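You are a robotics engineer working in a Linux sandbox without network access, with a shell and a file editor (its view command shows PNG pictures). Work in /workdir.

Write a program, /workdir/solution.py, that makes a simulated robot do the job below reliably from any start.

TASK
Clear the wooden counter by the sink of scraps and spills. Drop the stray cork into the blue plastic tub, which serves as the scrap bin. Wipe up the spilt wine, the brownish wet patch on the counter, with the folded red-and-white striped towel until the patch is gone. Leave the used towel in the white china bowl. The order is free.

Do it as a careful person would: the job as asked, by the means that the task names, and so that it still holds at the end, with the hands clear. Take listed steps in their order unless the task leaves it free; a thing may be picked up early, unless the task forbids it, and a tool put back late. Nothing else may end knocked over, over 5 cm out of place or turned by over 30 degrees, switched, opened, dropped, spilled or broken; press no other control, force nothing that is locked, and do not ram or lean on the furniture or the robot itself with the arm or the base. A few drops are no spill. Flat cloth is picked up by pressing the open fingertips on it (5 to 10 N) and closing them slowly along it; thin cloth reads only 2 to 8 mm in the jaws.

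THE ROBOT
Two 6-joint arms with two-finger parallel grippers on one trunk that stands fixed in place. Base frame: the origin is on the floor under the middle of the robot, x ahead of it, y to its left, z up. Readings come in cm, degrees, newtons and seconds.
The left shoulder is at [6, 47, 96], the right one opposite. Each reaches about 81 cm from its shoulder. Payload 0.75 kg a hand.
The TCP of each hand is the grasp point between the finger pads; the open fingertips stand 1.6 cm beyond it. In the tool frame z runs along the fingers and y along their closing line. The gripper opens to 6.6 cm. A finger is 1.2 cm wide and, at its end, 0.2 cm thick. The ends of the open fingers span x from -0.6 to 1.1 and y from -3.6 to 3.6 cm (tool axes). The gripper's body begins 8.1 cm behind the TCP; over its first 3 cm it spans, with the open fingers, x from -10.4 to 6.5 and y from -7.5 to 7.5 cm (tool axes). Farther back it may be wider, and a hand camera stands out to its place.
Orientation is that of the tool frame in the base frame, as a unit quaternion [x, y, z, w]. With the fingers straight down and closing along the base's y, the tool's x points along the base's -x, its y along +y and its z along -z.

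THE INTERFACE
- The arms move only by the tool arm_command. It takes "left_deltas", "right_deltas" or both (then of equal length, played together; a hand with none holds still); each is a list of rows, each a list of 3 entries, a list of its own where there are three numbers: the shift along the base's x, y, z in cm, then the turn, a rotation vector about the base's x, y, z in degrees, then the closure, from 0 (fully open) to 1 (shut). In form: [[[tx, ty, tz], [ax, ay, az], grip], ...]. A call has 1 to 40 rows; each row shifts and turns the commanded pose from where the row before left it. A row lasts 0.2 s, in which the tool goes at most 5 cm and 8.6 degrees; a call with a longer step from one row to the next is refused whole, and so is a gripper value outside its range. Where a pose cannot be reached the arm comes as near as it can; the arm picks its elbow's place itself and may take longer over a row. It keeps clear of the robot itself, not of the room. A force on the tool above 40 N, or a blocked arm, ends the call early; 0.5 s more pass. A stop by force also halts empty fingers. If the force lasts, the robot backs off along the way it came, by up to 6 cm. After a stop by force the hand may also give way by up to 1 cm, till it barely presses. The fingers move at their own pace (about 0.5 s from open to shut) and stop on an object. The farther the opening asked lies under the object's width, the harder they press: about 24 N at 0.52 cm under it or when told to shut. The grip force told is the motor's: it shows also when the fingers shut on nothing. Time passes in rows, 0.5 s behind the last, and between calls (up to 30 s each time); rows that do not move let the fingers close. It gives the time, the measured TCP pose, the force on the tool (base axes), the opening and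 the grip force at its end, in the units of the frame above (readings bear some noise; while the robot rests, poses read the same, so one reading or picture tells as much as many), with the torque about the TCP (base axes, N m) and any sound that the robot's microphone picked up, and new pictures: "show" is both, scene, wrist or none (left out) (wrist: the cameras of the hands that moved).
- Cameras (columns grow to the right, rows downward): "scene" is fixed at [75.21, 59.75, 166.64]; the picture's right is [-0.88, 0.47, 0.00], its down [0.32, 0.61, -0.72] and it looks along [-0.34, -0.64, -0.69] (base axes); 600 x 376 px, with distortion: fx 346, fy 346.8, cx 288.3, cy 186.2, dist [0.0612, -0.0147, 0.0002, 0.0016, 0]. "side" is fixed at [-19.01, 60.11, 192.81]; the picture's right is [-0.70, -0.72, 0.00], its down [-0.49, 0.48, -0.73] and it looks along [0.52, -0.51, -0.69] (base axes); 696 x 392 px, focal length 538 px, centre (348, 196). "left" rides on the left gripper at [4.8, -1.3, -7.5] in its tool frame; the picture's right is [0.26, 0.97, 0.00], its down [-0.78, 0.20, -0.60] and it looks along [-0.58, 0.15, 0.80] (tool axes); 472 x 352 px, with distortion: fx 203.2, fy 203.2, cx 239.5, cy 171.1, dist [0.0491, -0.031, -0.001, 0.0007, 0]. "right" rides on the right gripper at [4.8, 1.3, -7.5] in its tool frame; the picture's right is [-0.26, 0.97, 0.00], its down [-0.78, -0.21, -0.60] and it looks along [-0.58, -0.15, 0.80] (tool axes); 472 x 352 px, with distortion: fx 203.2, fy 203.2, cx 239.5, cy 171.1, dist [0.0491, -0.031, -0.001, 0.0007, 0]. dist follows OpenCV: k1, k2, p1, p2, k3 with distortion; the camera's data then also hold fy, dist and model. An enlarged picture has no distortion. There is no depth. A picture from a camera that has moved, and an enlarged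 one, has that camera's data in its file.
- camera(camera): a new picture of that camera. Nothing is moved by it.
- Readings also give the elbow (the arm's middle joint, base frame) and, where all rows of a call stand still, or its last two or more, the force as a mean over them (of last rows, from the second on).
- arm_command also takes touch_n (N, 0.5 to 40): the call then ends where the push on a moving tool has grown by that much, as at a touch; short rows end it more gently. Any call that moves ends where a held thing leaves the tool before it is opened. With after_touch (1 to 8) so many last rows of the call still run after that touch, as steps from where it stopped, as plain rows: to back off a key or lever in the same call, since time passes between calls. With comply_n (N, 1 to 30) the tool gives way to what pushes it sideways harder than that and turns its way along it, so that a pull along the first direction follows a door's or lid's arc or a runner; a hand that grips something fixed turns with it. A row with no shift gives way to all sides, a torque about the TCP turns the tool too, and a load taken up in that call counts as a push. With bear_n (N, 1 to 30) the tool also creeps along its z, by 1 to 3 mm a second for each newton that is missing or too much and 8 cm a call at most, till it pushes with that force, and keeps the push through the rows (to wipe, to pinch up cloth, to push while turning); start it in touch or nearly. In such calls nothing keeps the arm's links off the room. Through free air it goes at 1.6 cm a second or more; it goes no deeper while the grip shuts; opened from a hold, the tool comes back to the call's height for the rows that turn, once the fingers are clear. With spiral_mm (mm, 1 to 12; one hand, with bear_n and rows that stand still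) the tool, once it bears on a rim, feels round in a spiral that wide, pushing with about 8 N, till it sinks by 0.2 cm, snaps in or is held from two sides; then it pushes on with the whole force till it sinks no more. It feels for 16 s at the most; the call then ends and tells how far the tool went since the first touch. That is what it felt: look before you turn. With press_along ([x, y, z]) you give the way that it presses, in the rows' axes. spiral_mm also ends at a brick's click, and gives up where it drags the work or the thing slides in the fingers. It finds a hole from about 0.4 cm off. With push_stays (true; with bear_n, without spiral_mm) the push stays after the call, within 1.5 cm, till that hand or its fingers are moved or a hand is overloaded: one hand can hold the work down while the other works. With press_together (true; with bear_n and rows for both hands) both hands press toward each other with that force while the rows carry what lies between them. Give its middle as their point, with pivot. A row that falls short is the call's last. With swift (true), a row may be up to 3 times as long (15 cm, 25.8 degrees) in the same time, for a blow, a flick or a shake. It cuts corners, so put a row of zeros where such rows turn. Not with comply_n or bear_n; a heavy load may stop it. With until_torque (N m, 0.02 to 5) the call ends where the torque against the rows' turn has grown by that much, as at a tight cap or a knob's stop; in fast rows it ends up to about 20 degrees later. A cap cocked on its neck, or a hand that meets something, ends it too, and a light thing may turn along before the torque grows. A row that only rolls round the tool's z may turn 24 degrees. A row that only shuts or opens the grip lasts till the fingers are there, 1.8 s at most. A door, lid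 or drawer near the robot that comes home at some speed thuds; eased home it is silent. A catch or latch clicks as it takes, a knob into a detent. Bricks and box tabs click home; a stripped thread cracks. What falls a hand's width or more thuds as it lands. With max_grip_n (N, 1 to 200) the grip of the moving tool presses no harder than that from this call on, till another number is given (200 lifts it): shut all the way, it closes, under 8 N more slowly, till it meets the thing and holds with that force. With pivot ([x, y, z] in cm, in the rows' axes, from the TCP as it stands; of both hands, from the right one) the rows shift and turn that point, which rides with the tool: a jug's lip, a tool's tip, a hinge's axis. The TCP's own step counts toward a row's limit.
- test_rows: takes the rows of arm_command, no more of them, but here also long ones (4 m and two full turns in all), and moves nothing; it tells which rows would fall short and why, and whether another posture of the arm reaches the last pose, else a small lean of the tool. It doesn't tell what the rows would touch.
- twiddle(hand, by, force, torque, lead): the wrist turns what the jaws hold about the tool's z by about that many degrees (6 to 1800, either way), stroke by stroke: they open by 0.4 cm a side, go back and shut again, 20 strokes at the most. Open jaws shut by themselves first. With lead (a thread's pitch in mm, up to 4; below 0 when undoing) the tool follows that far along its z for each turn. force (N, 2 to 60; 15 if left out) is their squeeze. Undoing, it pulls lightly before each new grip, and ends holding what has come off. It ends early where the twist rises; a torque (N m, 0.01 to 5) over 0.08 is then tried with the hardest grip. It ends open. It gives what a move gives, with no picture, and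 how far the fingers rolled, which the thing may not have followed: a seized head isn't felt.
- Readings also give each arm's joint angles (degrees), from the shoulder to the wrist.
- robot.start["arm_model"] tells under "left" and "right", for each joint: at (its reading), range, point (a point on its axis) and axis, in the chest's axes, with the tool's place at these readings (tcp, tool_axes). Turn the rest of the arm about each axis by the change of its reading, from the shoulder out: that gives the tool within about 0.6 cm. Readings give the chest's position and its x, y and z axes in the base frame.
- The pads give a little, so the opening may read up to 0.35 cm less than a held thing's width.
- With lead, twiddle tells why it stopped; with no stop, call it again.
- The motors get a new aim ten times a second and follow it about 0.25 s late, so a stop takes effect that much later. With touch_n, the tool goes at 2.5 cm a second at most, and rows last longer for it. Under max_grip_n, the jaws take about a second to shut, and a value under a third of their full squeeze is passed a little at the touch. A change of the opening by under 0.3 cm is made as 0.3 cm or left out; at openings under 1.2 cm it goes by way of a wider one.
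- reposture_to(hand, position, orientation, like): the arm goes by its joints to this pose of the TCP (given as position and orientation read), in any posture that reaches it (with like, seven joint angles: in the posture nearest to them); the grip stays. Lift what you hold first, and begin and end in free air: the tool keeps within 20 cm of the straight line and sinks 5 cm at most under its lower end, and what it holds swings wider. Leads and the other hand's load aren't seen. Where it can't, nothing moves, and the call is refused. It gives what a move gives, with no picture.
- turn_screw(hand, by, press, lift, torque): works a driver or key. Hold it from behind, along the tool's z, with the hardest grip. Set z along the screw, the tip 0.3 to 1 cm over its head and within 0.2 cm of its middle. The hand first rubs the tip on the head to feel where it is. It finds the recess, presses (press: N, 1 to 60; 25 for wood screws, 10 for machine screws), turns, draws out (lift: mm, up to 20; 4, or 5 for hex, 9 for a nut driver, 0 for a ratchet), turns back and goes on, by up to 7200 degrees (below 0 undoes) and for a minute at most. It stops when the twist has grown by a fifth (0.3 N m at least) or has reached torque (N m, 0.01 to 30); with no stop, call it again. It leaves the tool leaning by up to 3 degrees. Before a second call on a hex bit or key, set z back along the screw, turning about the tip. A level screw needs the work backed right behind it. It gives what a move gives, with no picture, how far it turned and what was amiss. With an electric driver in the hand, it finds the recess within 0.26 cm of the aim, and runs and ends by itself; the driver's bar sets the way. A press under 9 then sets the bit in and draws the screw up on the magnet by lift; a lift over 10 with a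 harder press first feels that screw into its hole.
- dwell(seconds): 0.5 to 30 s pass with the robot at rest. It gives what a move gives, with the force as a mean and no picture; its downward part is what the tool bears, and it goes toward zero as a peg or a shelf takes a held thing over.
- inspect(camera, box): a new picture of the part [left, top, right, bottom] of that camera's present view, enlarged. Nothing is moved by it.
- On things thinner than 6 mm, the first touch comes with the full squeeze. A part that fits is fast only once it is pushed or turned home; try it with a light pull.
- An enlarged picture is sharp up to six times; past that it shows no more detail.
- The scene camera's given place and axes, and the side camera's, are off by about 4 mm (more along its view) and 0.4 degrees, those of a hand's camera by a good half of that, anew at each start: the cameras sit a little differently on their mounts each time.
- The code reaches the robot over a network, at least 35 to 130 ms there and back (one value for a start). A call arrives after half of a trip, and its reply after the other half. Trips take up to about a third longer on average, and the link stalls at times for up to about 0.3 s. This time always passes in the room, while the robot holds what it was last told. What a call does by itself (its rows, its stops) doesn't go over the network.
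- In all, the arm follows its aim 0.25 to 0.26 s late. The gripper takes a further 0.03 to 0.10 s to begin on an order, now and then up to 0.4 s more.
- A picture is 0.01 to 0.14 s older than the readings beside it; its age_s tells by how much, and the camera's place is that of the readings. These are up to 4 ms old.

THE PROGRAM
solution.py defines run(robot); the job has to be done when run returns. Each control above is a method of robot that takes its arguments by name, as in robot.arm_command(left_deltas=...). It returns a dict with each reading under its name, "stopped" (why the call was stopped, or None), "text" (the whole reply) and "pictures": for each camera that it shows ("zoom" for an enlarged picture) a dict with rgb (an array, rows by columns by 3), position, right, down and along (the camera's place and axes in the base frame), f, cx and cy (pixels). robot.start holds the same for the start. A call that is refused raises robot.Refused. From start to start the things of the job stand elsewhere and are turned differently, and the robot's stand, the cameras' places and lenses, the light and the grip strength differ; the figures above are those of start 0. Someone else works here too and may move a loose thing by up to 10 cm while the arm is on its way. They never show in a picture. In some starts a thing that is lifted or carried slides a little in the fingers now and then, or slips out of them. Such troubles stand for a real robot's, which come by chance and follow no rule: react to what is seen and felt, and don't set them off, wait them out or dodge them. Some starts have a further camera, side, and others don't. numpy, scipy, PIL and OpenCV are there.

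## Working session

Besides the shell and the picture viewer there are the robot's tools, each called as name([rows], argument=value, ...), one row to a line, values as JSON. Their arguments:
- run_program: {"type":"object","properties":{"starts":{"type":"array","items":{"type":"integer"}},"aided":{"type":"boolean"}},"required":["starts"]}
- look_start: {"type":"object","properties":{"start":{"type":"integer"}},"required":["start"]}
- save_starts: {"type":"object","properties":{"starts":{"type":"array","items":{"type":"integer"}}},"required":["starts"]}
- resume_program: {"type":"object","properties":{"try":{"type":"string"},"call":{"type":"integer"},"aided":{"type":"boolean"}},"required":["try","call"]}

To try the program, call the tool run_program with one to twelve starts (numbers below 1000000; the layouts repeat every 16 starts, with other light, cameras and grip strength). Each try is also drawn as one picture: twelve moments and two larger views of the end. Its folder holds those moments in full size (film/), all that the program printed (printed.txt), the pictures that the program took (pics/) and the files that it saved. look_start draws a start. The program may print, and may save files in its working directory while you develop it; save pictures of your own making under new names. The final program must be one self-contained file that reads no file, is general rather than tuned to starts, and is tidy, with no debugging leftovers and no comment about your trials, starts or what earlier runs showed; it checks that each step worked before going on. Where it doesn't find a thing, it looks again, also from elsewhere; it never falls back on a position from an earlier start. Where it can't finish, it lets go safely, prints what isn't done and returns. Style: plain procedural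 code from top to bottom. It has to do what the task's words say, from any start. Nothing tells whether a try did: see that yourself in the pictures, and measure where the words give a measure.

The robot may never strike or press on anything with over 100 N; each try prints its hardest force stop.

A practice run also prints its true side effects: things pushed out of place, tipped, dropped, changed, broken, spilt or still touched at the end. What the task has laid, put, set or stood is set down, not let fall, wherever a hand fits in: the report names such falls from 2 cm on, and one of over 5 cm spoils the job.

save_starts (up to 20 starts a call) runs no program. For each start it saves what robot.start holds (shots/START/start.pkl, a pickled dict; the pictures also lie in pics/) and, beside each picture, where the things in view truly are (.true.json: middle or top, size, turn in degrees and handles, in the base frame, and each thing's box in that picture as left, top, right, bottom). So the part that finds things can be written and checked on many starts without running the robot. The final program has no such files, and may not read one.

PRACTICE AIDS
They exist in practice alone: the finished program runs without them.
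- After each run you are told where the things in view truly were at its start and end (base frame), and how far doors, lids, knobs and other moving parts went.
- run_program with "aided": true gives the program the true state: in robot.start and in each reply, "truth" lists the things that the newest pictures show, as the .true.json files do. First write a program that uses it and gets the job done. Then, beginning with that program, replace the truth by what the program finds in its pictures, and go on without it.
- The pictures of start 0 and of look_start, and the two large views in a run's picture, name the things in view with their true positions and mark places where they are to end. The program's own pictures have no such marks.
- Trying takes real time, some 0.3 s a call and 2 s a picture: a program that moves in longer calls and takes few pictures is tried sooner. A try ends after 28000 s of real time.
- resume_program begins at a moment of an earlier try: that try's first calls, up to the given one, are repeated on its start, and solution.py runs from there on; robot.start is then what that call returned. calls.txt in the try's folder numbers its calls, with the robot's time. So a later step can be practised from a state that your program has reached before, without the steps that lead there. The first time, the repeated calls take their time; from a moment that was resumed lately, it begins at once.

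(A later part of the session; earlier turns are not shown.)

View /workdir/dev/m1.png

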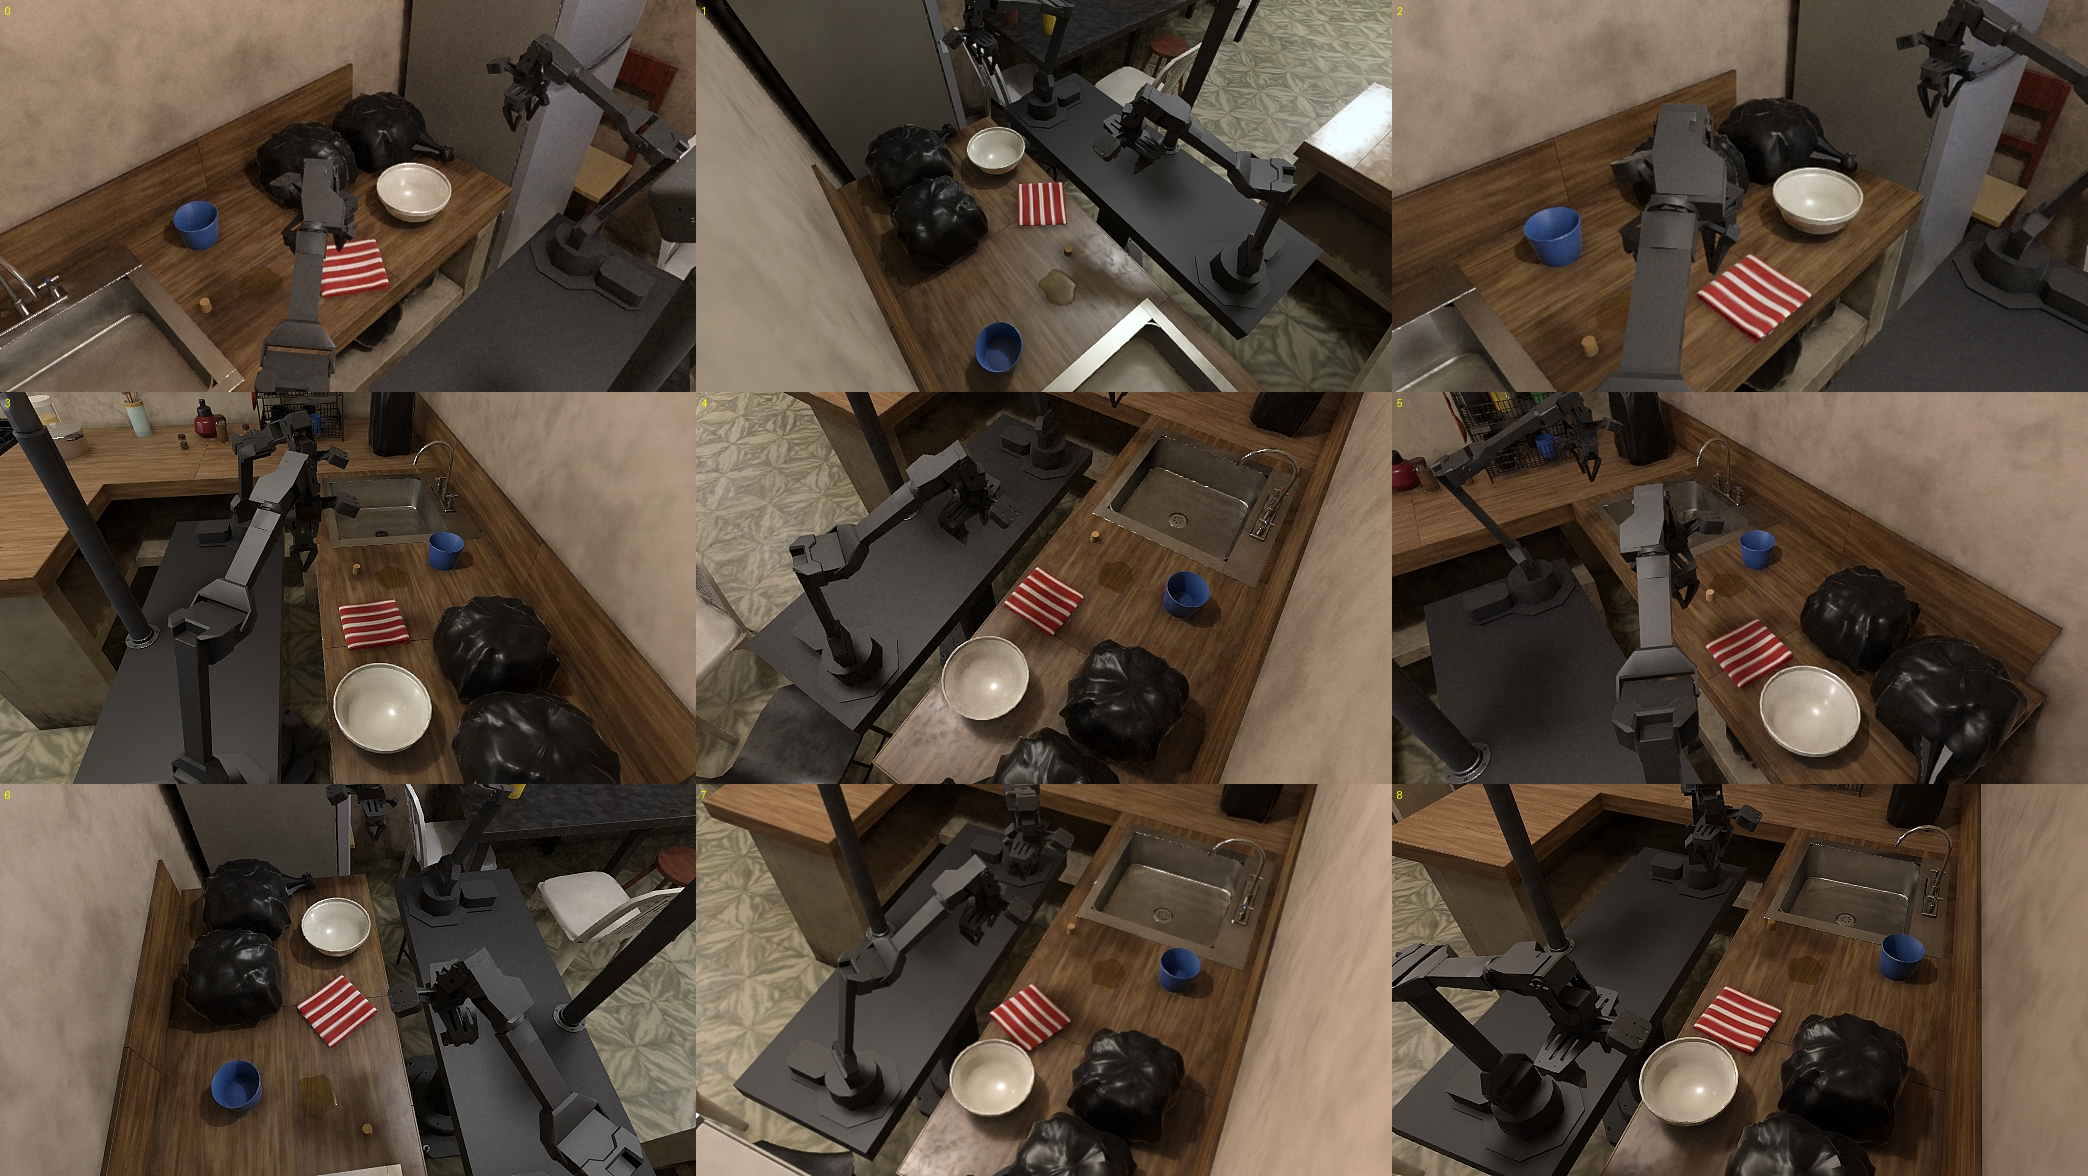

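View /workdir/dev/m2.png

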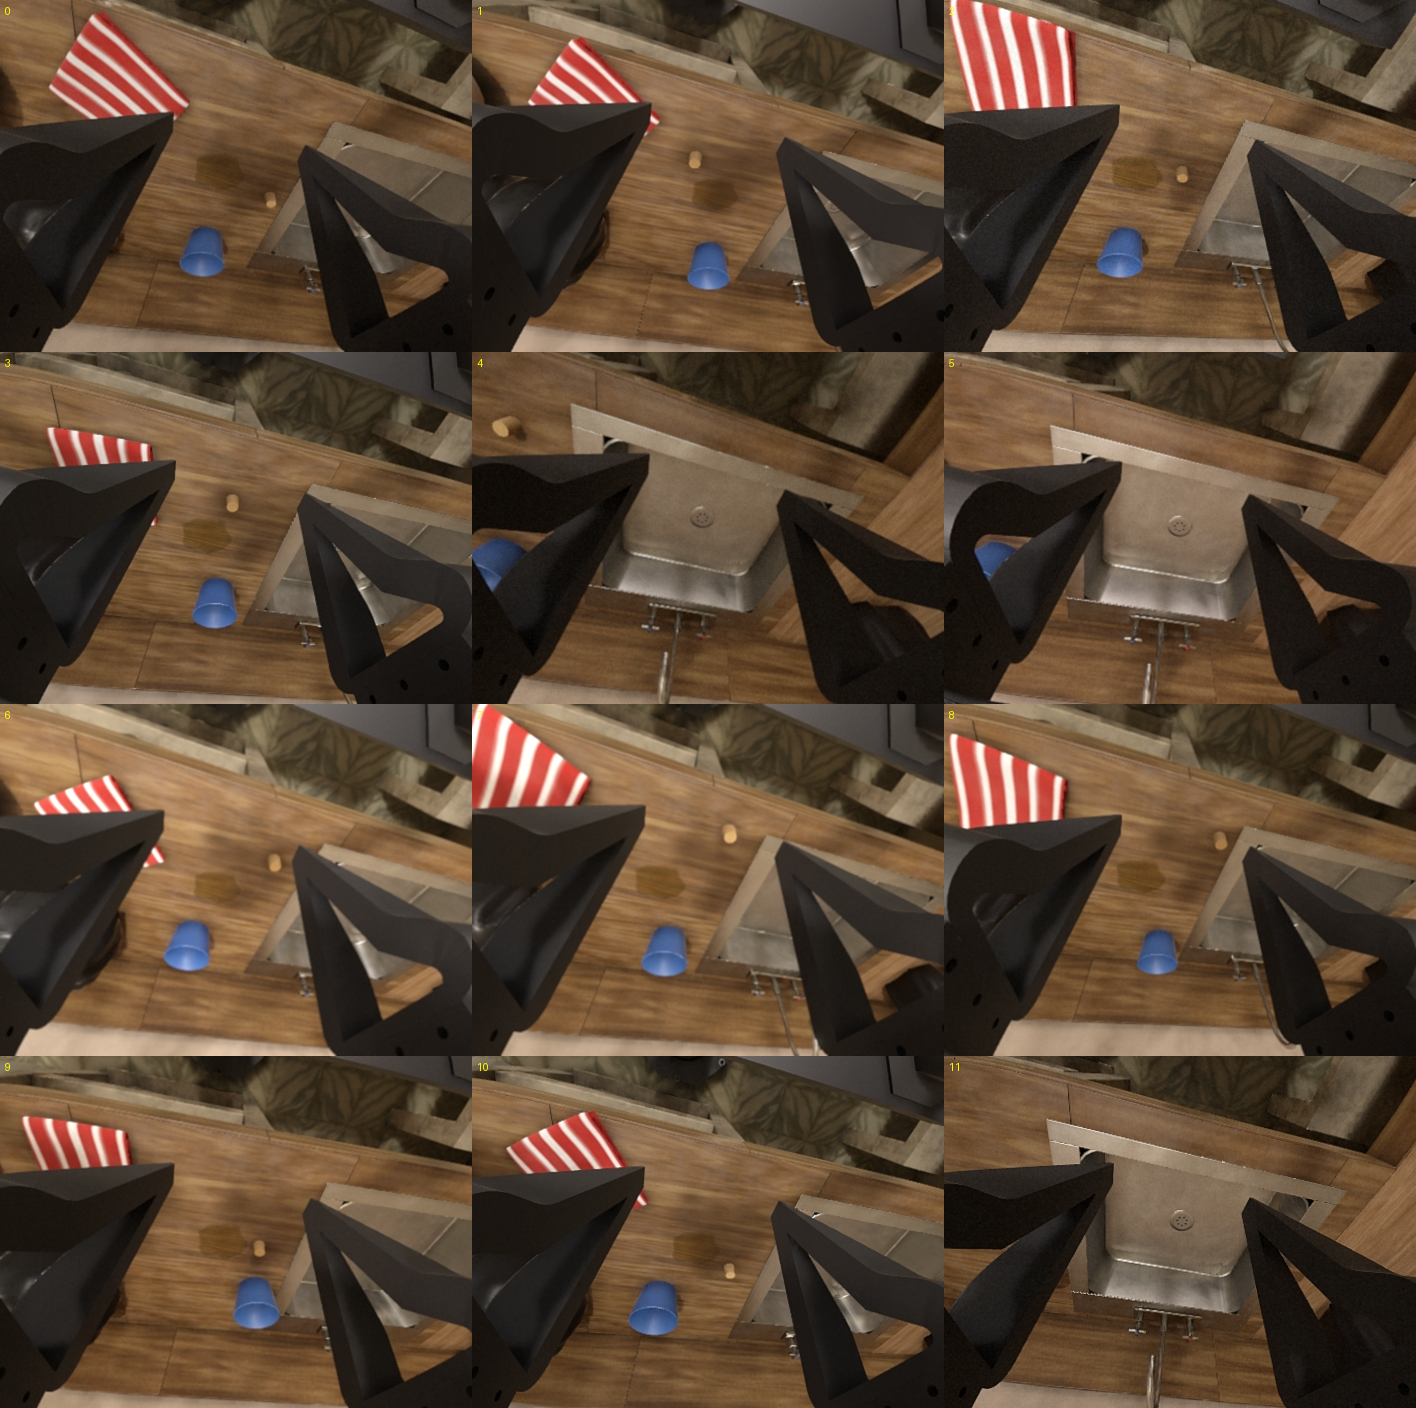

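```bash
cd /workdir; cat > dev/lib.py <<'E'
import pickle,json,numpy as np,cv2
from PIL import Image,ImageDraw
def load(i): return pickle.load(open(f'/workdir/shots/{i}/start.pkl','rb'))
def truth(i): return {t['name']:t for t in json.load(open(f'/workdir/shots/{i}/pics/000_scene.true.json'))['things']}
def project(p,P):
    d=np.asarray(P,float)-p['position']
    z=d@p['along']; x=d@p['right']/z; y=d@p['down']/z
    if p.get('dist') is not None:
        k1,k2,p1,p2,k3=p['dist']; r2=x*x+y*y; g=1+k1*r2+k2*r2*r2+k3*r2**3
        x,y=x*g+2*p1*x*y+p2*(r2+2*x*x), y*g+p1*(r2+2*y*y)+2*p2*x*y
    return np.stack([p['cx']+p['f']*x,p['cy']+p.get('fy',p['f'])*y],-1)
def top(p,z=90,x0=20,x1=95,y0=-60,y1=50,res=0.25):
    xs=np.arange(x1,x0,-res); ys=np.arange(y1,y0,-res)
    X,Y=np.meshgrid(xs,ys,indexing='ij')
    uv=project(p,np.stack([X,Y,np.full_like(X,z)],-1)).astype(np.float32)
    return cv2.remap(p['rgb'],uv[...,0]-0.5,uv[...,1]-0.5,cv2.INTER_CUBIC)
def mont(ims,n,out):
    ims=[Image.fromarray(i) if isinstance(i,np.ndarray) else i for i in ims]
    w=max(i.width for i in ims);h=max(i.height for i in ims)
    M=Image.new('RGB',(w*n,h*((len(ims)+n-1)//n)))
    for k,im in enumerate(ims): M.paste(im,((k%n)*w,(k//n)*h))
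    M.save(out)
E
cat > dev/t1.py <<'E'
from lib import *
ims=[]
for i in range(16):
    s=load(i); im=Image.fromarray(top(s['pictures']['scene'])); d=ImageDraw.Draw(im)
    for sh in (47,-47):
        for r in (58,):
            cx=(50-sh)*4; cy=(95-6)*4
            d.ellipse([cx-r*4,cy-r*4,cx+r*4,cy+r*4],outline=(0,255,0))
    for x in range(30,91,10): d.text((0,(95-x)*4-5),str(x),fill=(255,255,0))
    for y in range(-50,41,10): d.text(((50-y)*4-5,288),str(y),fill=(255,255,0))
    d.text((400,5),str(i),fill=(0,255,255))
    ims.append(im)
mont(ims,4,'m1.png')
E
cd dev; python3 t1.py
```

```text
(no output)
```

View /workdir/dev/m1.png

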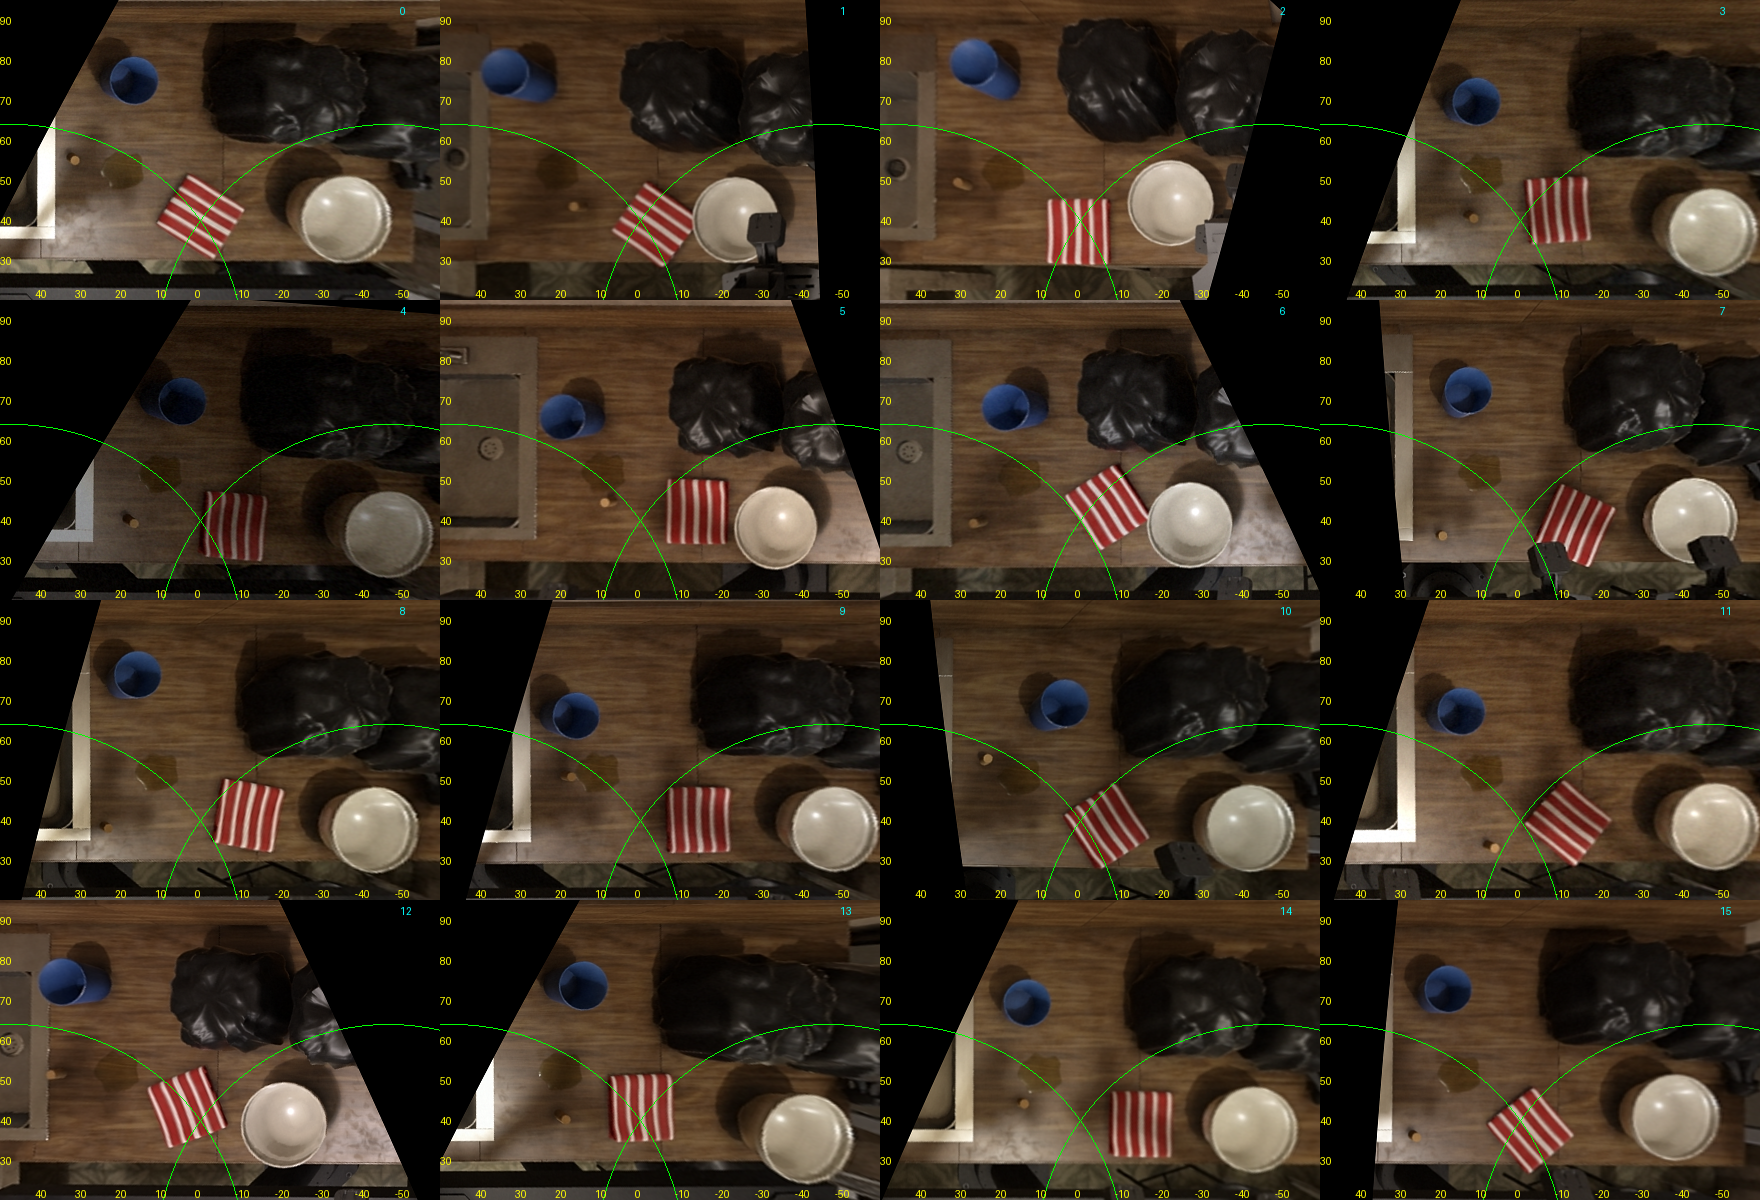

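```bash
cd /workdir; cat > dev/base.py <<'E'
import numpy as np, cv2, pickle
from scipy.spatial.transform import Rotation as Rot
SH={'left':np.array([6,47,96.]),'right':np.array([6,-47,96.])}
DOWN=Rot.from_quat([0,1,0,0])
class S: pass
def brief(r,h,tag=''):
    R=Rot.from_quat(r[h+'_orientation']).as_matrix()
    print(f"{tag:10s} t={r['t']:.1f} p={r[h+'_position']} z={np.round(R[:,2],2)} F={r[h+'_ft_force']} w={r[h+'_width']} g={r[h+'_grip_force']} stop={r['stopped']}")
def orient(h,p,tilt,roll=0):
    d=np.asarray(p[:2])-SH[h][:2]; az=np.degrees(np.arctan2(d[1],d[0]))
    return Rot.from_euler('z',az,degrees=True)*Rot.from_euler('y',-tilt,degrees=True)*DOWN*Rot.from_euler('z',roll,degrees=True)
def need_tilt(h,p,reach=57.5):
    for t in range(0,90):
        z=orient(h,p,t).as_matrix()[:,2]
        if np.linalg.norm(np.asarray(p)-20*z-SH[h])<=reach: return t
    return 90
def pose(r,h): return np.array(r[h+'_position']),Rot.from_quat(r[h+'_orientation'])
def rows_to(p0,R0,p1,R1,grip,step=3.0,astep=6.0):
    d=np.asarray(p1,float)-p0; rv=(R1*R0.inv()).as_rotvec(degrees=True)
    n=max(1,int(np.ceil(max(np.linalg.norm(d)/step,np.linalg.norm(rv)/astep))))
    return [[(d/n).tolist(),(rv/n).tolist(),grip]]*n
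def go(robot,h,p,R,grip,step=3.0,tag='go',**kw):
    p0,R0=pose(S.r,h)
    rows=rows_to(p0,R0,p,R,grip,step)
    while rows:
        S.r=robot.arm_command(**{h+'_deltas':rows[:40]},**kw); rows=rows[40:]
        if S.r['stopped']: break
    p1,R1=pose(S.r,h)
    brief(S.r,h,tag); print('      err',np.round(p1-p,2),np.round((R1*R.inv()).as_rotvec(degrees=True),1))
    return S.r
def cmd(robot,h,rows,tag='',**kw):
    S.r=robot.arm_command(**{h+'_deltas':rows},**kw); brief(S.r,h,tag); return S.r
def still(g,n=1): return [[[0,0,0],[0,0,0],g]]*n
def project(p,P):
    d=np.asarray(P,float)-p['position']
    z=d@p['along']; x=d@p['right']/z; y=d@p['down']/z
    if p.get('dist') is not None:
        k1,k2,p1,p2,k3=p['dist']; r2=x*x+y*y; g=1+k1*r2+k2*r2*r2+k3*r2**3
        x,y=x*g+2*p1*x*y+p2*(r2+2*x*x), y*g+p1*(r2+2*y*y)+2*p2*x*y
    return np.stack([p['cx']+p['f']*x,p['cy']+p.get('fy',p['f'])*y],-1)
def zoom(robot,cam,P,rad):
    p=robot.start['pictures'][cam]; u,v=project(p,P); k=rad*p['f']/((np.asarray(P)-p['position'])@p['along'])
    H,W=p['rgb'].shape[:2]
    box=[int(max(0,u-k*1.3)),int(max(0,v-k)),int(min(W,u+k*1.3)),int(min(H,v+k))]
    S.r=robot.inspect(camera=cam,box=box) if False else S.r
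    r=robot.inspect(camera=cam,box=box)
    return r
def tr(r): return {t['name']:t for t in r['truth']}
E
cat > dev/e1.py <<'E'
def run(robot):
    S.r=robot.start
    print(S.r['truth'])
    T=tr(S.r); h='left'
    for i in range(2): cmd(robot,h,still(0,2),'zero')
    print(S.r['text']); print(S.r.keys())
    r=zoom(robot,'scene',[52,22,90],14); print(r['text']); print(r.keys(), {k:(v.shape if k=='rgb' else v) for k,v in r['pictures']['zoom'].items()})
    c=np.array(T['folded tea towel']['centre'])
    p=c+[0,0,10]; t=need_tilt(h,p); print('tilt',t)
    R=orient(h,p,t)
    go(robot,h,p,R,0,show='wrist')
    go(robot,h,p,R,0)
    go(robot,h,c+[0,0,4],R,0)
    cmd(robot,h,[[[0,0,-0.4],[0,0,0],0]]*12,'touch',touch_n=4); print(S.r['text'])
    cmd(robot,h,still(0,8),'bear',bear_n=7,press_along=[0,0,-1],show='wrist'); print(S.r['text'])
    cmd(robot,h,[[[0,0,0],[0,0,0],g] for g in np.linspace(0.08,1,12).tolist()]+still(1,3),'pinch',bear_n=7,press_along=[0,0,-1],show='wrist'); print(S.r['text'])
    zoom(robot,'scene',c,16)
    cmd(robot,h,[[[0,0,1.5],[0,0,0],1]]*10,'lift',show='wrist')
    r=zoom(robot,'scene',c+[0,0,10],16); print(r['truth'])
    p=np.array([52,20,104]); R=orient(h,p,15)
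    go(robot,h,p,R,1)
    go(robot,h,[52,20,95],R,1,step=1.5)
    cmd(robot,h,[[[0,0,-0.4],[0,0,0],1]]*12,'touch',touch_n=4)
    zoom(robot,'scene',[52,20,92],16)
    a=np.linspace(0,4*np.pi,33); pts=np.c_[3*np.sin(a),3-3*np.cos(a),0*a]
    cmd(robot,h,[[d.tolist(),[0,0,0],1] for d in np.diff(pts,axis=0)],'wipe',bear_n=6,press_along=[0,0,-1]); print(S.r['text'])
    zoom(robot,'scene',[52,20,92],16)
    cmd(robot,h,[[[0,0,1.5],[0,0,0],1]]*10,'lift')
    p=np.array([38,0,106]); R=orient(h,p,15)
    go(robot,h,p,R,1)
    r=zoom(robot,'scene',[52,22,90],14); print(r['truth'])
E
cat dev/base.py dev/e1.py > solution.py
```

```text
(no output)
```

run_program(starts=[0], aided=true)

```text
start 0: the program ran to its end; ended at 33 s after 21 calls; force stops 1, the hardest at 40 N; side effects: clean towel was laid on the spill, not wiped over it; picture: runs/002_start0/film.png
truly, at the start (base frame, cm): cork middle [55.1, 32.9, 91.3], turned -58.0 degrees; food tub middle [74.5, 21.7, 94.0], turned -111.0 degrees; folded tea towel middle [40.7, 1.2, 90.8], turned -33.0 degrees; china bowl middle [43.7, -25.0, 94.3], turned -90.0 degrees; bagged parcel middle [65.1, -38.3, 98.0], turned -90.0 degrees
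truly, at the end (base frame, cm): cork middle [55.1, 32.9, 91.3], turned -58.0 degrees; food tub middle [74.5, 21.7, 94.0], turned -111.0 degrees; folded tea towel middle [40.0, 0.5, 90.8], turned -32.0 degrees; china bowl middle [43.7, -25.0, 94.3], turned -90.0 degrees; bagged parcel middle [72.0, -12.4, 98.0], turned -90.0 degrees; bagged parcel middle [65.1, -38.3, 98.0], turned -90.0 degrees
F=[-11.9, 6.6, -3.7] w=0.0 g=18.0 stop=stopped in row 10 (left hand): the force on the tool changed by as much as was asked; the commanded pose now lies on the row's line, as far along as the tool got
wipe       t=27.4 p=[49.73, 22.03, 91.81] z=[ 0.26 -0.15 -0.95] F=[17.2, -12.8, 3.4] w=0.0 g=0.1 stop=stopped in row 16 (left hand): the force on the tool passed its limit at 40 N (the readings are from after the stop); the commanded pose is now the measured one
t: 27.4
left_position: [49.73, 22.03, 91.81]
left_orientation: [0.258, 0.954, -0.038, 0.149]
left_ft_force: [17.2, -12.8, 3.4]
left_torque: [0.17, 0.18, -0.02]
left_width: 0.0
left_grip_force: 0.1
left_joint angles: [29.8, 21.1, 0.0, 90.5, -0.2, 50.8, -0.4]
left_elbow: [20.2, 38.89, 121.82]
right_position: [30.02, -47.0, 115.79]
right_orientation: [0.002, 1.0, 0.001, -0.004]
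right_ft_force: [-0.4, 0.3, 0.1]
right_torque: [-0.07, 0.01, -0.03]
right_width: 6.59
right_grip_force: 0.0
right_joint angles: [-0.1, -19.3, 0.0, 90.8, 0.1, 108.9, 0.1]
right_elbow: [1.7, -46.97, 126.29]
left joints allow a turn about the tool's z of: [170.0, -170.0]
chest position: [0.02, -0.0, 96.01]
chest axes: [[1.0, -0.0001, 0.0], [0.0001, 1.0, 0.0001], [0.0, -0.0001, 1.0]]
stops so far: 1, the hardest at 40 N
stopped in row 16 (left hand): the force on the tool passed its limit at 40 N (the readings are from after the stop); the commanded pose is now the measured one
lift       t=30.1 p=[49.79, 22.26, 105.38] z=[ 0.24 -0.13 -0.96] F=[-1.5, 0.3, -8.0] w=0.0 g=0.0 stop=None
go         t=32.6 p=[37.98, 0.29, 107.73] z=[ 0.17 -0.24 -0.96] F=[-15.9, 22.4, -12.6] w=0.0 g=0.1 stop=None
      err [-0.02  0.29  1.73] [-1.5 -1.2  0.5]
[{'name': 'cork', 'centre': [55.1, 32.9, 91.3], 'size': [2.6, 2.6, 2.6], 'yaw': -58.0, 'tilt': 0, 'foot_top_z': [90.0, 92.6]}, {'name': 'food tub', 'centre': [74.5, 21.7, 94.0], 'size': [10.8, 10.8, 8.0], 'yaw': -111.0, 'tilt': 0, 'foot_top_z': [90.0, 98.0]}, {'name': 'folded tea towel', 'centre': [40.0, 0.5, 90.8], 'size': [15.8, 16.4, 1.7], 'yaw': -32.0, 'tilt': 0, 'foot_top_z': [89.9, 91.7]}, {'name': 'china bowl', 'centre': [43.7, -25.0, 94.3], 'size': [19.4, 18.4, 8.5], 'yaw': -90.0, 'tilt': 0, 'foot_top_z': [90.0, 98.5]}, {'name': 'bagged parcel', 'centre': [72.0, -12.4, 98.0], 'size': [24.9, 24.8, 16.0], 'yaw': -90.0, 'tilt': 0, 'foot_top_z': [90.0, 106.0]}, {'name': 'bagged parcel', 'centre': [65.1, -38.3, 98.0], 'size': [25.5, 34.8, 16.0], 'yaw': -90.0, 'tilt': 0, 'foot_top_z': [90.0, 106.0]}]
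```

```bash
cd /workdir; ls runs/002_start0 runs/002_start0/*/; grep -v -E '^(left_|right_|chest|t:|left joints|\[\{)' runs/002_start0/printed.txt | cut -c1-330; cat runs/002_start0/calls.txt | cut -c1-150 | head -5
```

```text
runs/002_start0:
calls.txt
film
film.png
pics
printed.txt
solution.py

runs/002_start0/film/:
00_0s.png
01_6s.png
02_6s.png
03_14s.png
04_14s.png
05_19s.png
06_19s.png
07_27s.png
08_27s.png
09_33s.png
10_33s.png
11_33s.png

runs/002_start0/pics/:
000_left.json
000_left.png
000_right.json
000_right.png
000_scene.json
000_scene.png
000_side.json
000_side.png
003_zoom.json
003_zoom.png
004_left.json
004_left.png
009_left.json
009_left.png
010_left.json
010_left.png
012_zoom.json
012_zoom.png
013_left.json
013_left.png
014_zoom.json
014_zoom.png
019_zoom.json
019_zoom.png
022_zoom.json
022_zoom.png
026_zoom.json
026_zoom.png
zero       t=1.0 p=[30.66, 17.84, 117.25] z=[-0.01  0.01 -1.  ] F=[-2.3, 2.5, -4.3] w=6.59 g=0.0 stop=None
zero       t=2.1 p=[30.66, 17.84, 117.26] z=[-0.01  0.01 -1.  ] F=[-2.1, 2.3, -5.0] w=6.59 g=0.1 stop=None
dict_keys(['stopped', 'text', 't', 'left_position', 'left_orientation', 'left_ft_force', 'left_mean force', 'left_torque', 'left_width', 'left_grip_force', 'left_joint angles', 'left_elbow', 'right_position', 'right_orientation', 'right_ft_force', 'right_mean force', 'right_torque', 'right_width', 'right_grip_force', 'right_join
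3.36 times; it has an f, cx and cy of its own
dict_keys(['stopped', 'text', '3.36 times; it has an f, cx and cy of its own', 'truth', 'pictures']) {'position': array([ 75.21,  59.75, 166.64]), 'right': array([-0.883 ,  0.4693,  0.    ]), 'down': array([ 0.3239,  0.6095, -0.7236]), 'along': array([-0.3396, -0.639 , -0.6902]), 'f': 1162.3, 'cx': 264.6, 'cy': -149.4, 'age_s': 
tilt 16
go         t=4.8 p=[40.31, 1.8, 100.74] z=[ 0.15 -0.22 -0.96] F=[-14.6, 19.9, -6.9] w=6.59 g=0.0 stop=None
      err [-0.39  0.6  -0.06] [0.2 1.  0. ]
go         t=5.7 p=[40.86, 1.11, 100.72] z=[ 0.16 -0.23 -0.96] F=[-15.6, 21.1, -6.8] w=6.59 g=0.1 stop=None
      err [ 0.16 -0.09 -0.08] [-0.5  0.3 -0.2]
go         t=6.7 p=[40.81, 1.0, 94.9] z=[ 0.18 -0.22 -0.96] F=[5.7, -6.0, 5.5] w=6.59 g=0.0 stop=None
      err [ 0.11 -0.2   0.1 ] [-0.  -0.6 -0.3]
touch      t=7.9 p=[40.7, 1.19, 94.62] z=[ 0.17 -0.21 -0.96] F=[-9.7, 13.5, -4.8] w=6.59 g=0.1 stop=stopped in row 3 (left hand): the force on the tool changed by as much as was asked; the commanded pose now lies on the row's line, as far along as the tool got
stopped in row 3 (left hand): the force on the tool changed by as much as was asked; the commanded pose now lies on the row's line, as far along as the tool got
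bear       t=10.1 p=[40.8, 1.06, 93.38] z=[ 0.18 -0.23 -0.96] F=[8.0, -11.8, 14.2] w=6.59 g=0.0 stop=None
pinch      t=14.0 p=[41.46, 1.36, 93.36] z=[ 0.2  -0.23 -0.95] F=[2.6, 1.2, 10.1] w=0.0 g=17.6 stop=None
lift       t=16.8 p=[40.75, 0.98, 107.35] z=[ 0.18 -0.22 -0.96] F=[-14.5, 18.0, -9.6] w=0.0 g=17.2 stop=None
go         t=19.1 p=[52.29, 19.83, 102.37] z=[ 0.2  -0.11 -0.97] F=[22.2, -13.0, 6.4] w=0.0 g=18.1 stop=None
      err [ 0.29 -0.17 -1.63] [0.9 1.7 0.1]
go         t=20.8 p=[51.64, 20.29, 95.13] z=[ 0.22 -0.13 -0.97] F=[19.8, -9.5, 1.3] w=0.0 g=17.8 stop=None
      err [-0.36  0.29  0.13] [ 0.1 -0.   0.2]
touch      t=23.5 p=[51.52, 20.38, 93.21] z=[ 0.24 -0.14 -0.96] F=[-11.9, 6.6, -3.7] w=0.0 g=18.0 stop=stopped in row 10 (left hand): the force on the tool changed by as much as was asked; the commanded pose now lies on the row's line, as far along as the tool got
wipe       t=27.4 p=[49.73, 22.03, 91.81] z=[ 0.26 -0.15 -0.95] F=[17.2, -12.8, 3.4] w=0.0 g=0.1 stop=stopped in row 16 (left hand): the force on the tool passed its limit at 40 N (the readings are from after the stop); the commanded pose is now the measured one
stops so far: 1, the hardest at 40 N
stopped in row 16 (left hand): the force on the tool passed its limit at 40 N (the readings are from after the stop); the commanded pose is now the measured one
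lift       t=30.1 p=[49.79, 22.26, 105.38] z=[ 0.24 -0.13 -0.96] F=[-1.5, 0.3, -8.0] w=0.0 g=0.0 stop=None
go         t=32.6 p=[37.98, 0.29, 107.73] z=[ 0.17 -0.24 -0.96] F=[-15.9, 22.4, -12.6] w=0.0 g=0.1 stop=None
      err [-0.02  0.29  1.73] [-1.5 -1.2  0.5]
1 1.0 s arm_command
2 2.1 s arm_command
3 2.2 s inspect
4 4.8 s arm_command
5 5.7 s arm_command
```

View /workdir/runs/002_start0/film.png

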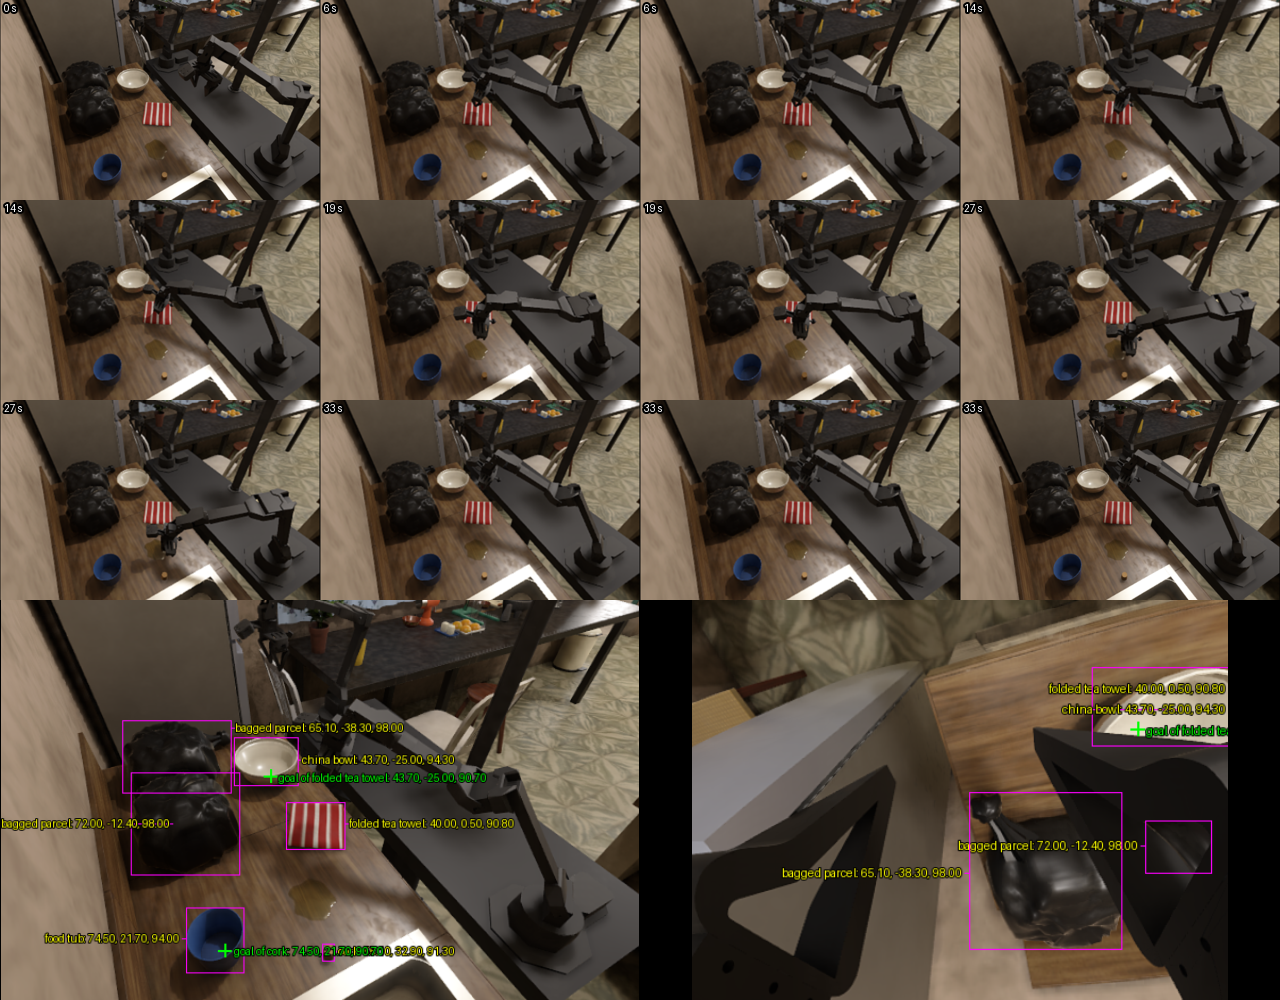

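```bash
cd /workdir/dev; cat > pm.py <<'E'
import sys,glob
from lib import *
# usage: pm.py run ncols width pattern...
run=sys.argv[1]; n=int(sys.argv[2]); w=int(sys.argv[3]); fs=[]
for pat in sys.argv[4:]: fs+=sorted(glob.glob(f'/workdir/runs/{run}/{pat}.png'))
ims=[]
for f in fs:
    im=Image.open(f).convert('RGB'); im=im.resize((w,int(im.height*w/im.width)),Image.LANCZOS); ImageDraw.Draw(im).text((3,3),'/'.join(f.split('/')[3:])[:-4].replace('pics/',''),fill=(255,255,0)); ims.append(im)
mont(ims,n,'/workdir/dev/m1.png')
E
python3 pm.py 002_start0 3 470 'pics/003_zoom' 'pics/00[49]_left' 'pics/01[03]_left' 'pics/012_zoom'
```

```text
(no output)
```

View /workdir/dev/m1.png

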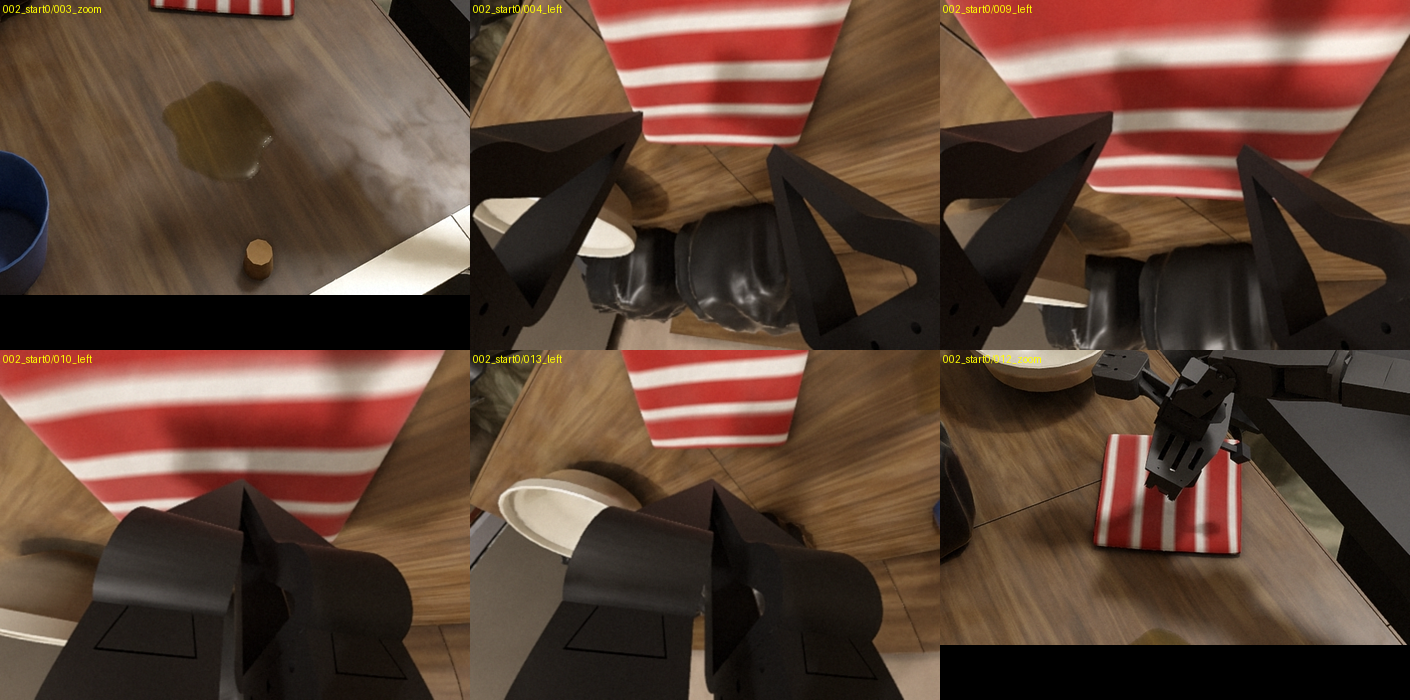

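```bash
cd /workdir; cat > dev/e2.py <<'E'
def run(robot):
    S.r=robot.start
    h='left'
    for k,(lean,F) in enumerate([(0,10),(4,10),(-4,10),(0,16),(8,10),(-8,10)]):
        T=tr(S.r); c=np.array(T['folded tea towel']['centre']); c[2]=90.8
        print('=====',lean,F,T['folded tea towel'])
        p=c+[0,0,10]; R=orient(h,p,20)*Rot.from_euler('x',lean,degrees=True)
        go(robot,h,p,R,0,show='wrist')
        go(robot,h,c+[0,0,3.5],R,0)
        cmd(robot,h,still(0,14),'bear',bear_n=F,press_along=[0,0,-1],show='wrist'); print(S.r['left_torque'])
        cmd(robot,h,[[[0,0,0],[0,0,0],g] for g in np.linspace(0.04,0.5,10).tolist()],'pinch',bear_n=F,press_along=[0,0,-1],show='wrist')
        cmd(robot,h,[[[0,0,0],[0,0,0],g] for g in np.linspace(0.55,1,10).tolist()]+still(1,3),'pinch',bear_n=F,press_along=[0,0,-1],show='wrist')
        cmd(robot,h,[[[0,0,1.],[0,0,0],1]]*10,'lift',show='wrist')
        r=zoom(robot,'scene',c+[0,0,5],16); print(tr(r)['folded tea towel'])
        if S.r['left_width']>0.1:
            go(robot,h,c+[0,0,4],R,1,step=1.5)
            cmd(robot,h,still(0,4),'open')
            cmd(robot,h,[[[0,0,1.],[0,0,0],0]]*10,'lift',show='wrist')
E
cat dev/base.py dev/e2.py > solution.py
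```

```text
(no output)
```

run_program(starts=[0], aided=true)

```text
start 0: the program ran to its end; ended at 94 s after 42 calls; force stops 0; side effects: clean towel was laid on the spill, not wiped over it; picture: runs/003_start0/film.png
truly, at the start (base frame, cm): cork middle [55.1, 32.9, 91.3], turned -58.0 degrees; food tub middle [74.5, 21.7, 94.0], turned -111.0 degrees; folded tea towel middle [40.7, 1.2, 90.8], turned -33.0 degrees; china bowl middle [43.7, -25.0, 94.3], turned -90.0 degrees; bagged parcel middle [65.1, -38.3, 98.0], turned -90.0 degrees
truly, at the end (base frame, cm): cork middle [55.1, 32.9, 91.3], turned -58.0 degrees; food tub middle [74.5, 21.7, 94.0], turned -111.0 degrees; folded tea towel middle [38.0, -1.1, 90.8], turned -30.0 degrees; china bowl middle [43.7, -25.0, 94.3], turned -90.0 degrees; bagged parcel middle [72.0, -12.4, 98.0], turned -90.0 degrees; bagged parcel middle [48.9, -8.8, 63.3], turned -90.0 degrees; bagged parcel middle [65.1, -38.3, 98.0], turned -90.0 degrees
.26 -0.33 -0.91] F=[3.8, 1.9, 20.8] w=3.42 g=2.3 stop=None
pinch      t=61.1 p=[40.75, 1.27, 93.39] z=[ 0.27 -0.34 -0.9 ] F=[5.8, 5.2, 22.9] w=0.0 g=19.1 stop=None
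lift       t=63.7 p=[39.06, 1.0, 97.96] z=[ 0.2  -0.27 -0.94] F=[-2.9, 2.9, -7.5] w=0.0 g=18.7 stop=None
{'name': 'folded tea towel', 'centre': [37.8, -1.1, 90.8], 'size': [15.8, 16.4, 1.7], 'yaw': -31.0, 'tilt': 0, 'foot_top_z': [89.9, 91.7]}
===== 8 10 {'name': 'folded tea towel', 'centre': [37.8, -1.1, 90.8], 'size': [15.8, 16.4, 1.7], 'yaw': -31.0, 'tilt': 0, 'foot_top_z': [89.9, 91.7]}
go         t=64.9 p=[37.76, -1.15, 102.77] z=[ 0.09 -0.39 -0.92] F=[-15.1, 18.5, -8.3] w=6.59 g=0.1 stop=None
      err [-0.04 -0.05  1.97] [-1.7 -0.9  0.4]
go         t=66.2 p=[37.78, -1.02, 94.99] z=[ 0.07 -0.37 -0.93] F=[0.3, -1.8, 5.5] w=6.59 g=0.1 stop=None
      err [-0.02  0.08  0.69] [-0.7 -0.1  0.1]
bear       t=69.6 p=[37.96, -1.13, 93.83] z=[ 0.08 -0.38 -0.92] F=[5.8, -7.8, 16.9] w=6.55 g=0.2 stop=None
[0.68, -0.14, 0.15]
pinch      t=72.5 p=[38.53, -0.9, 93.6] z=[ 0.1  -0.39 -0.92] F=[-2.4, 6.3, 11.0] w=3.27 g=0.4 stop=None
pinch      t=75.7 p=[39.03, -0.62, 93.35] z=[ 0.1  -0.39 -0.92] F=[6.8, -1.2, 16.4] w=0.0 g=18.9 stop=None
lift       t=78.4 p=[37.81, -1.0, 100.18] z=[ 0.06 -0.35 -0.93] F=[-7.5, 10.2, -7.5] w=0.0 g=19.2 stop=None
{'name': 'folded tea towel', 'centre': [36.6, -2.0, 90.8], 'size': [15.8, 16.4, 1.7], 'yaw': -29.0, 'tilt': 0, 'foot_top_z': [89.9, 91.7]}
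===== -8 10 {'name': 'folded tea towel', 'centre': [36.6, -2.0, 90.8], 'size': [15.8, 16.4, 1.7], 'yaw': -29.0, 'tilt': 0, 'foot_top_z': [89.9, 91.7]}
go         t=79.7 p=[36.6, -1.99, 100.97] z=[ 0.29 -0.21 -0.93] F=[-7.2, 11.4, -7.0] w=6.57 g=0.0 stop=None
      err [0.   0.01 0.17] [ 0.3  0.2 -0.6]
go         t=81.0 p=[36.58, -1.95, 95.04] z=[ 0.31 -0.22 -0.93] F=[6.4, -10.8, 4.1] w=6.57 g=0.0 stop=None
      err [-0.02  0.05  0.74] [-0.2 -0.6  0.1]
bear       t=84.4 p=[36.59, -2.1, 93.74] z=[ 0.32 -0.24 -0.92] F=[5.4, -9.3, 16.0] w=6.52 g=0.1 stop=None
[0.13, 0.71, -0.17]
pinch      t=87.5 p=[35.97, -2.62, 93.56] z=[ 0.32 -0.26 -0.91] F=[-3.9, -0.8, 12.1] w=3.31 g=1.0 stop=None
pinch      t=90.7 p=[35.77, -2.88, 93.38] z=[ 0.32 -0.27 -0.91] F=[-0.7, -11.5, 17.9] w=0.0 g=18.8 stop=None
lift       t=93.4 p=[36.54, -1.94, 99.91] z=[ 0.3  -0.21 -0.93] F=[-3.3, 7.9, -7.7] w=0.0 g=18.2 stop=None
{'name': 'folded tea towel', 'centre': [38.0, -1.1, 90.8], 'size': [15.8, 16.4, 1.7], 'yaw': -30.0, 'tilt': 0, 'foot_top_z': [89.9, 91.7]}
```

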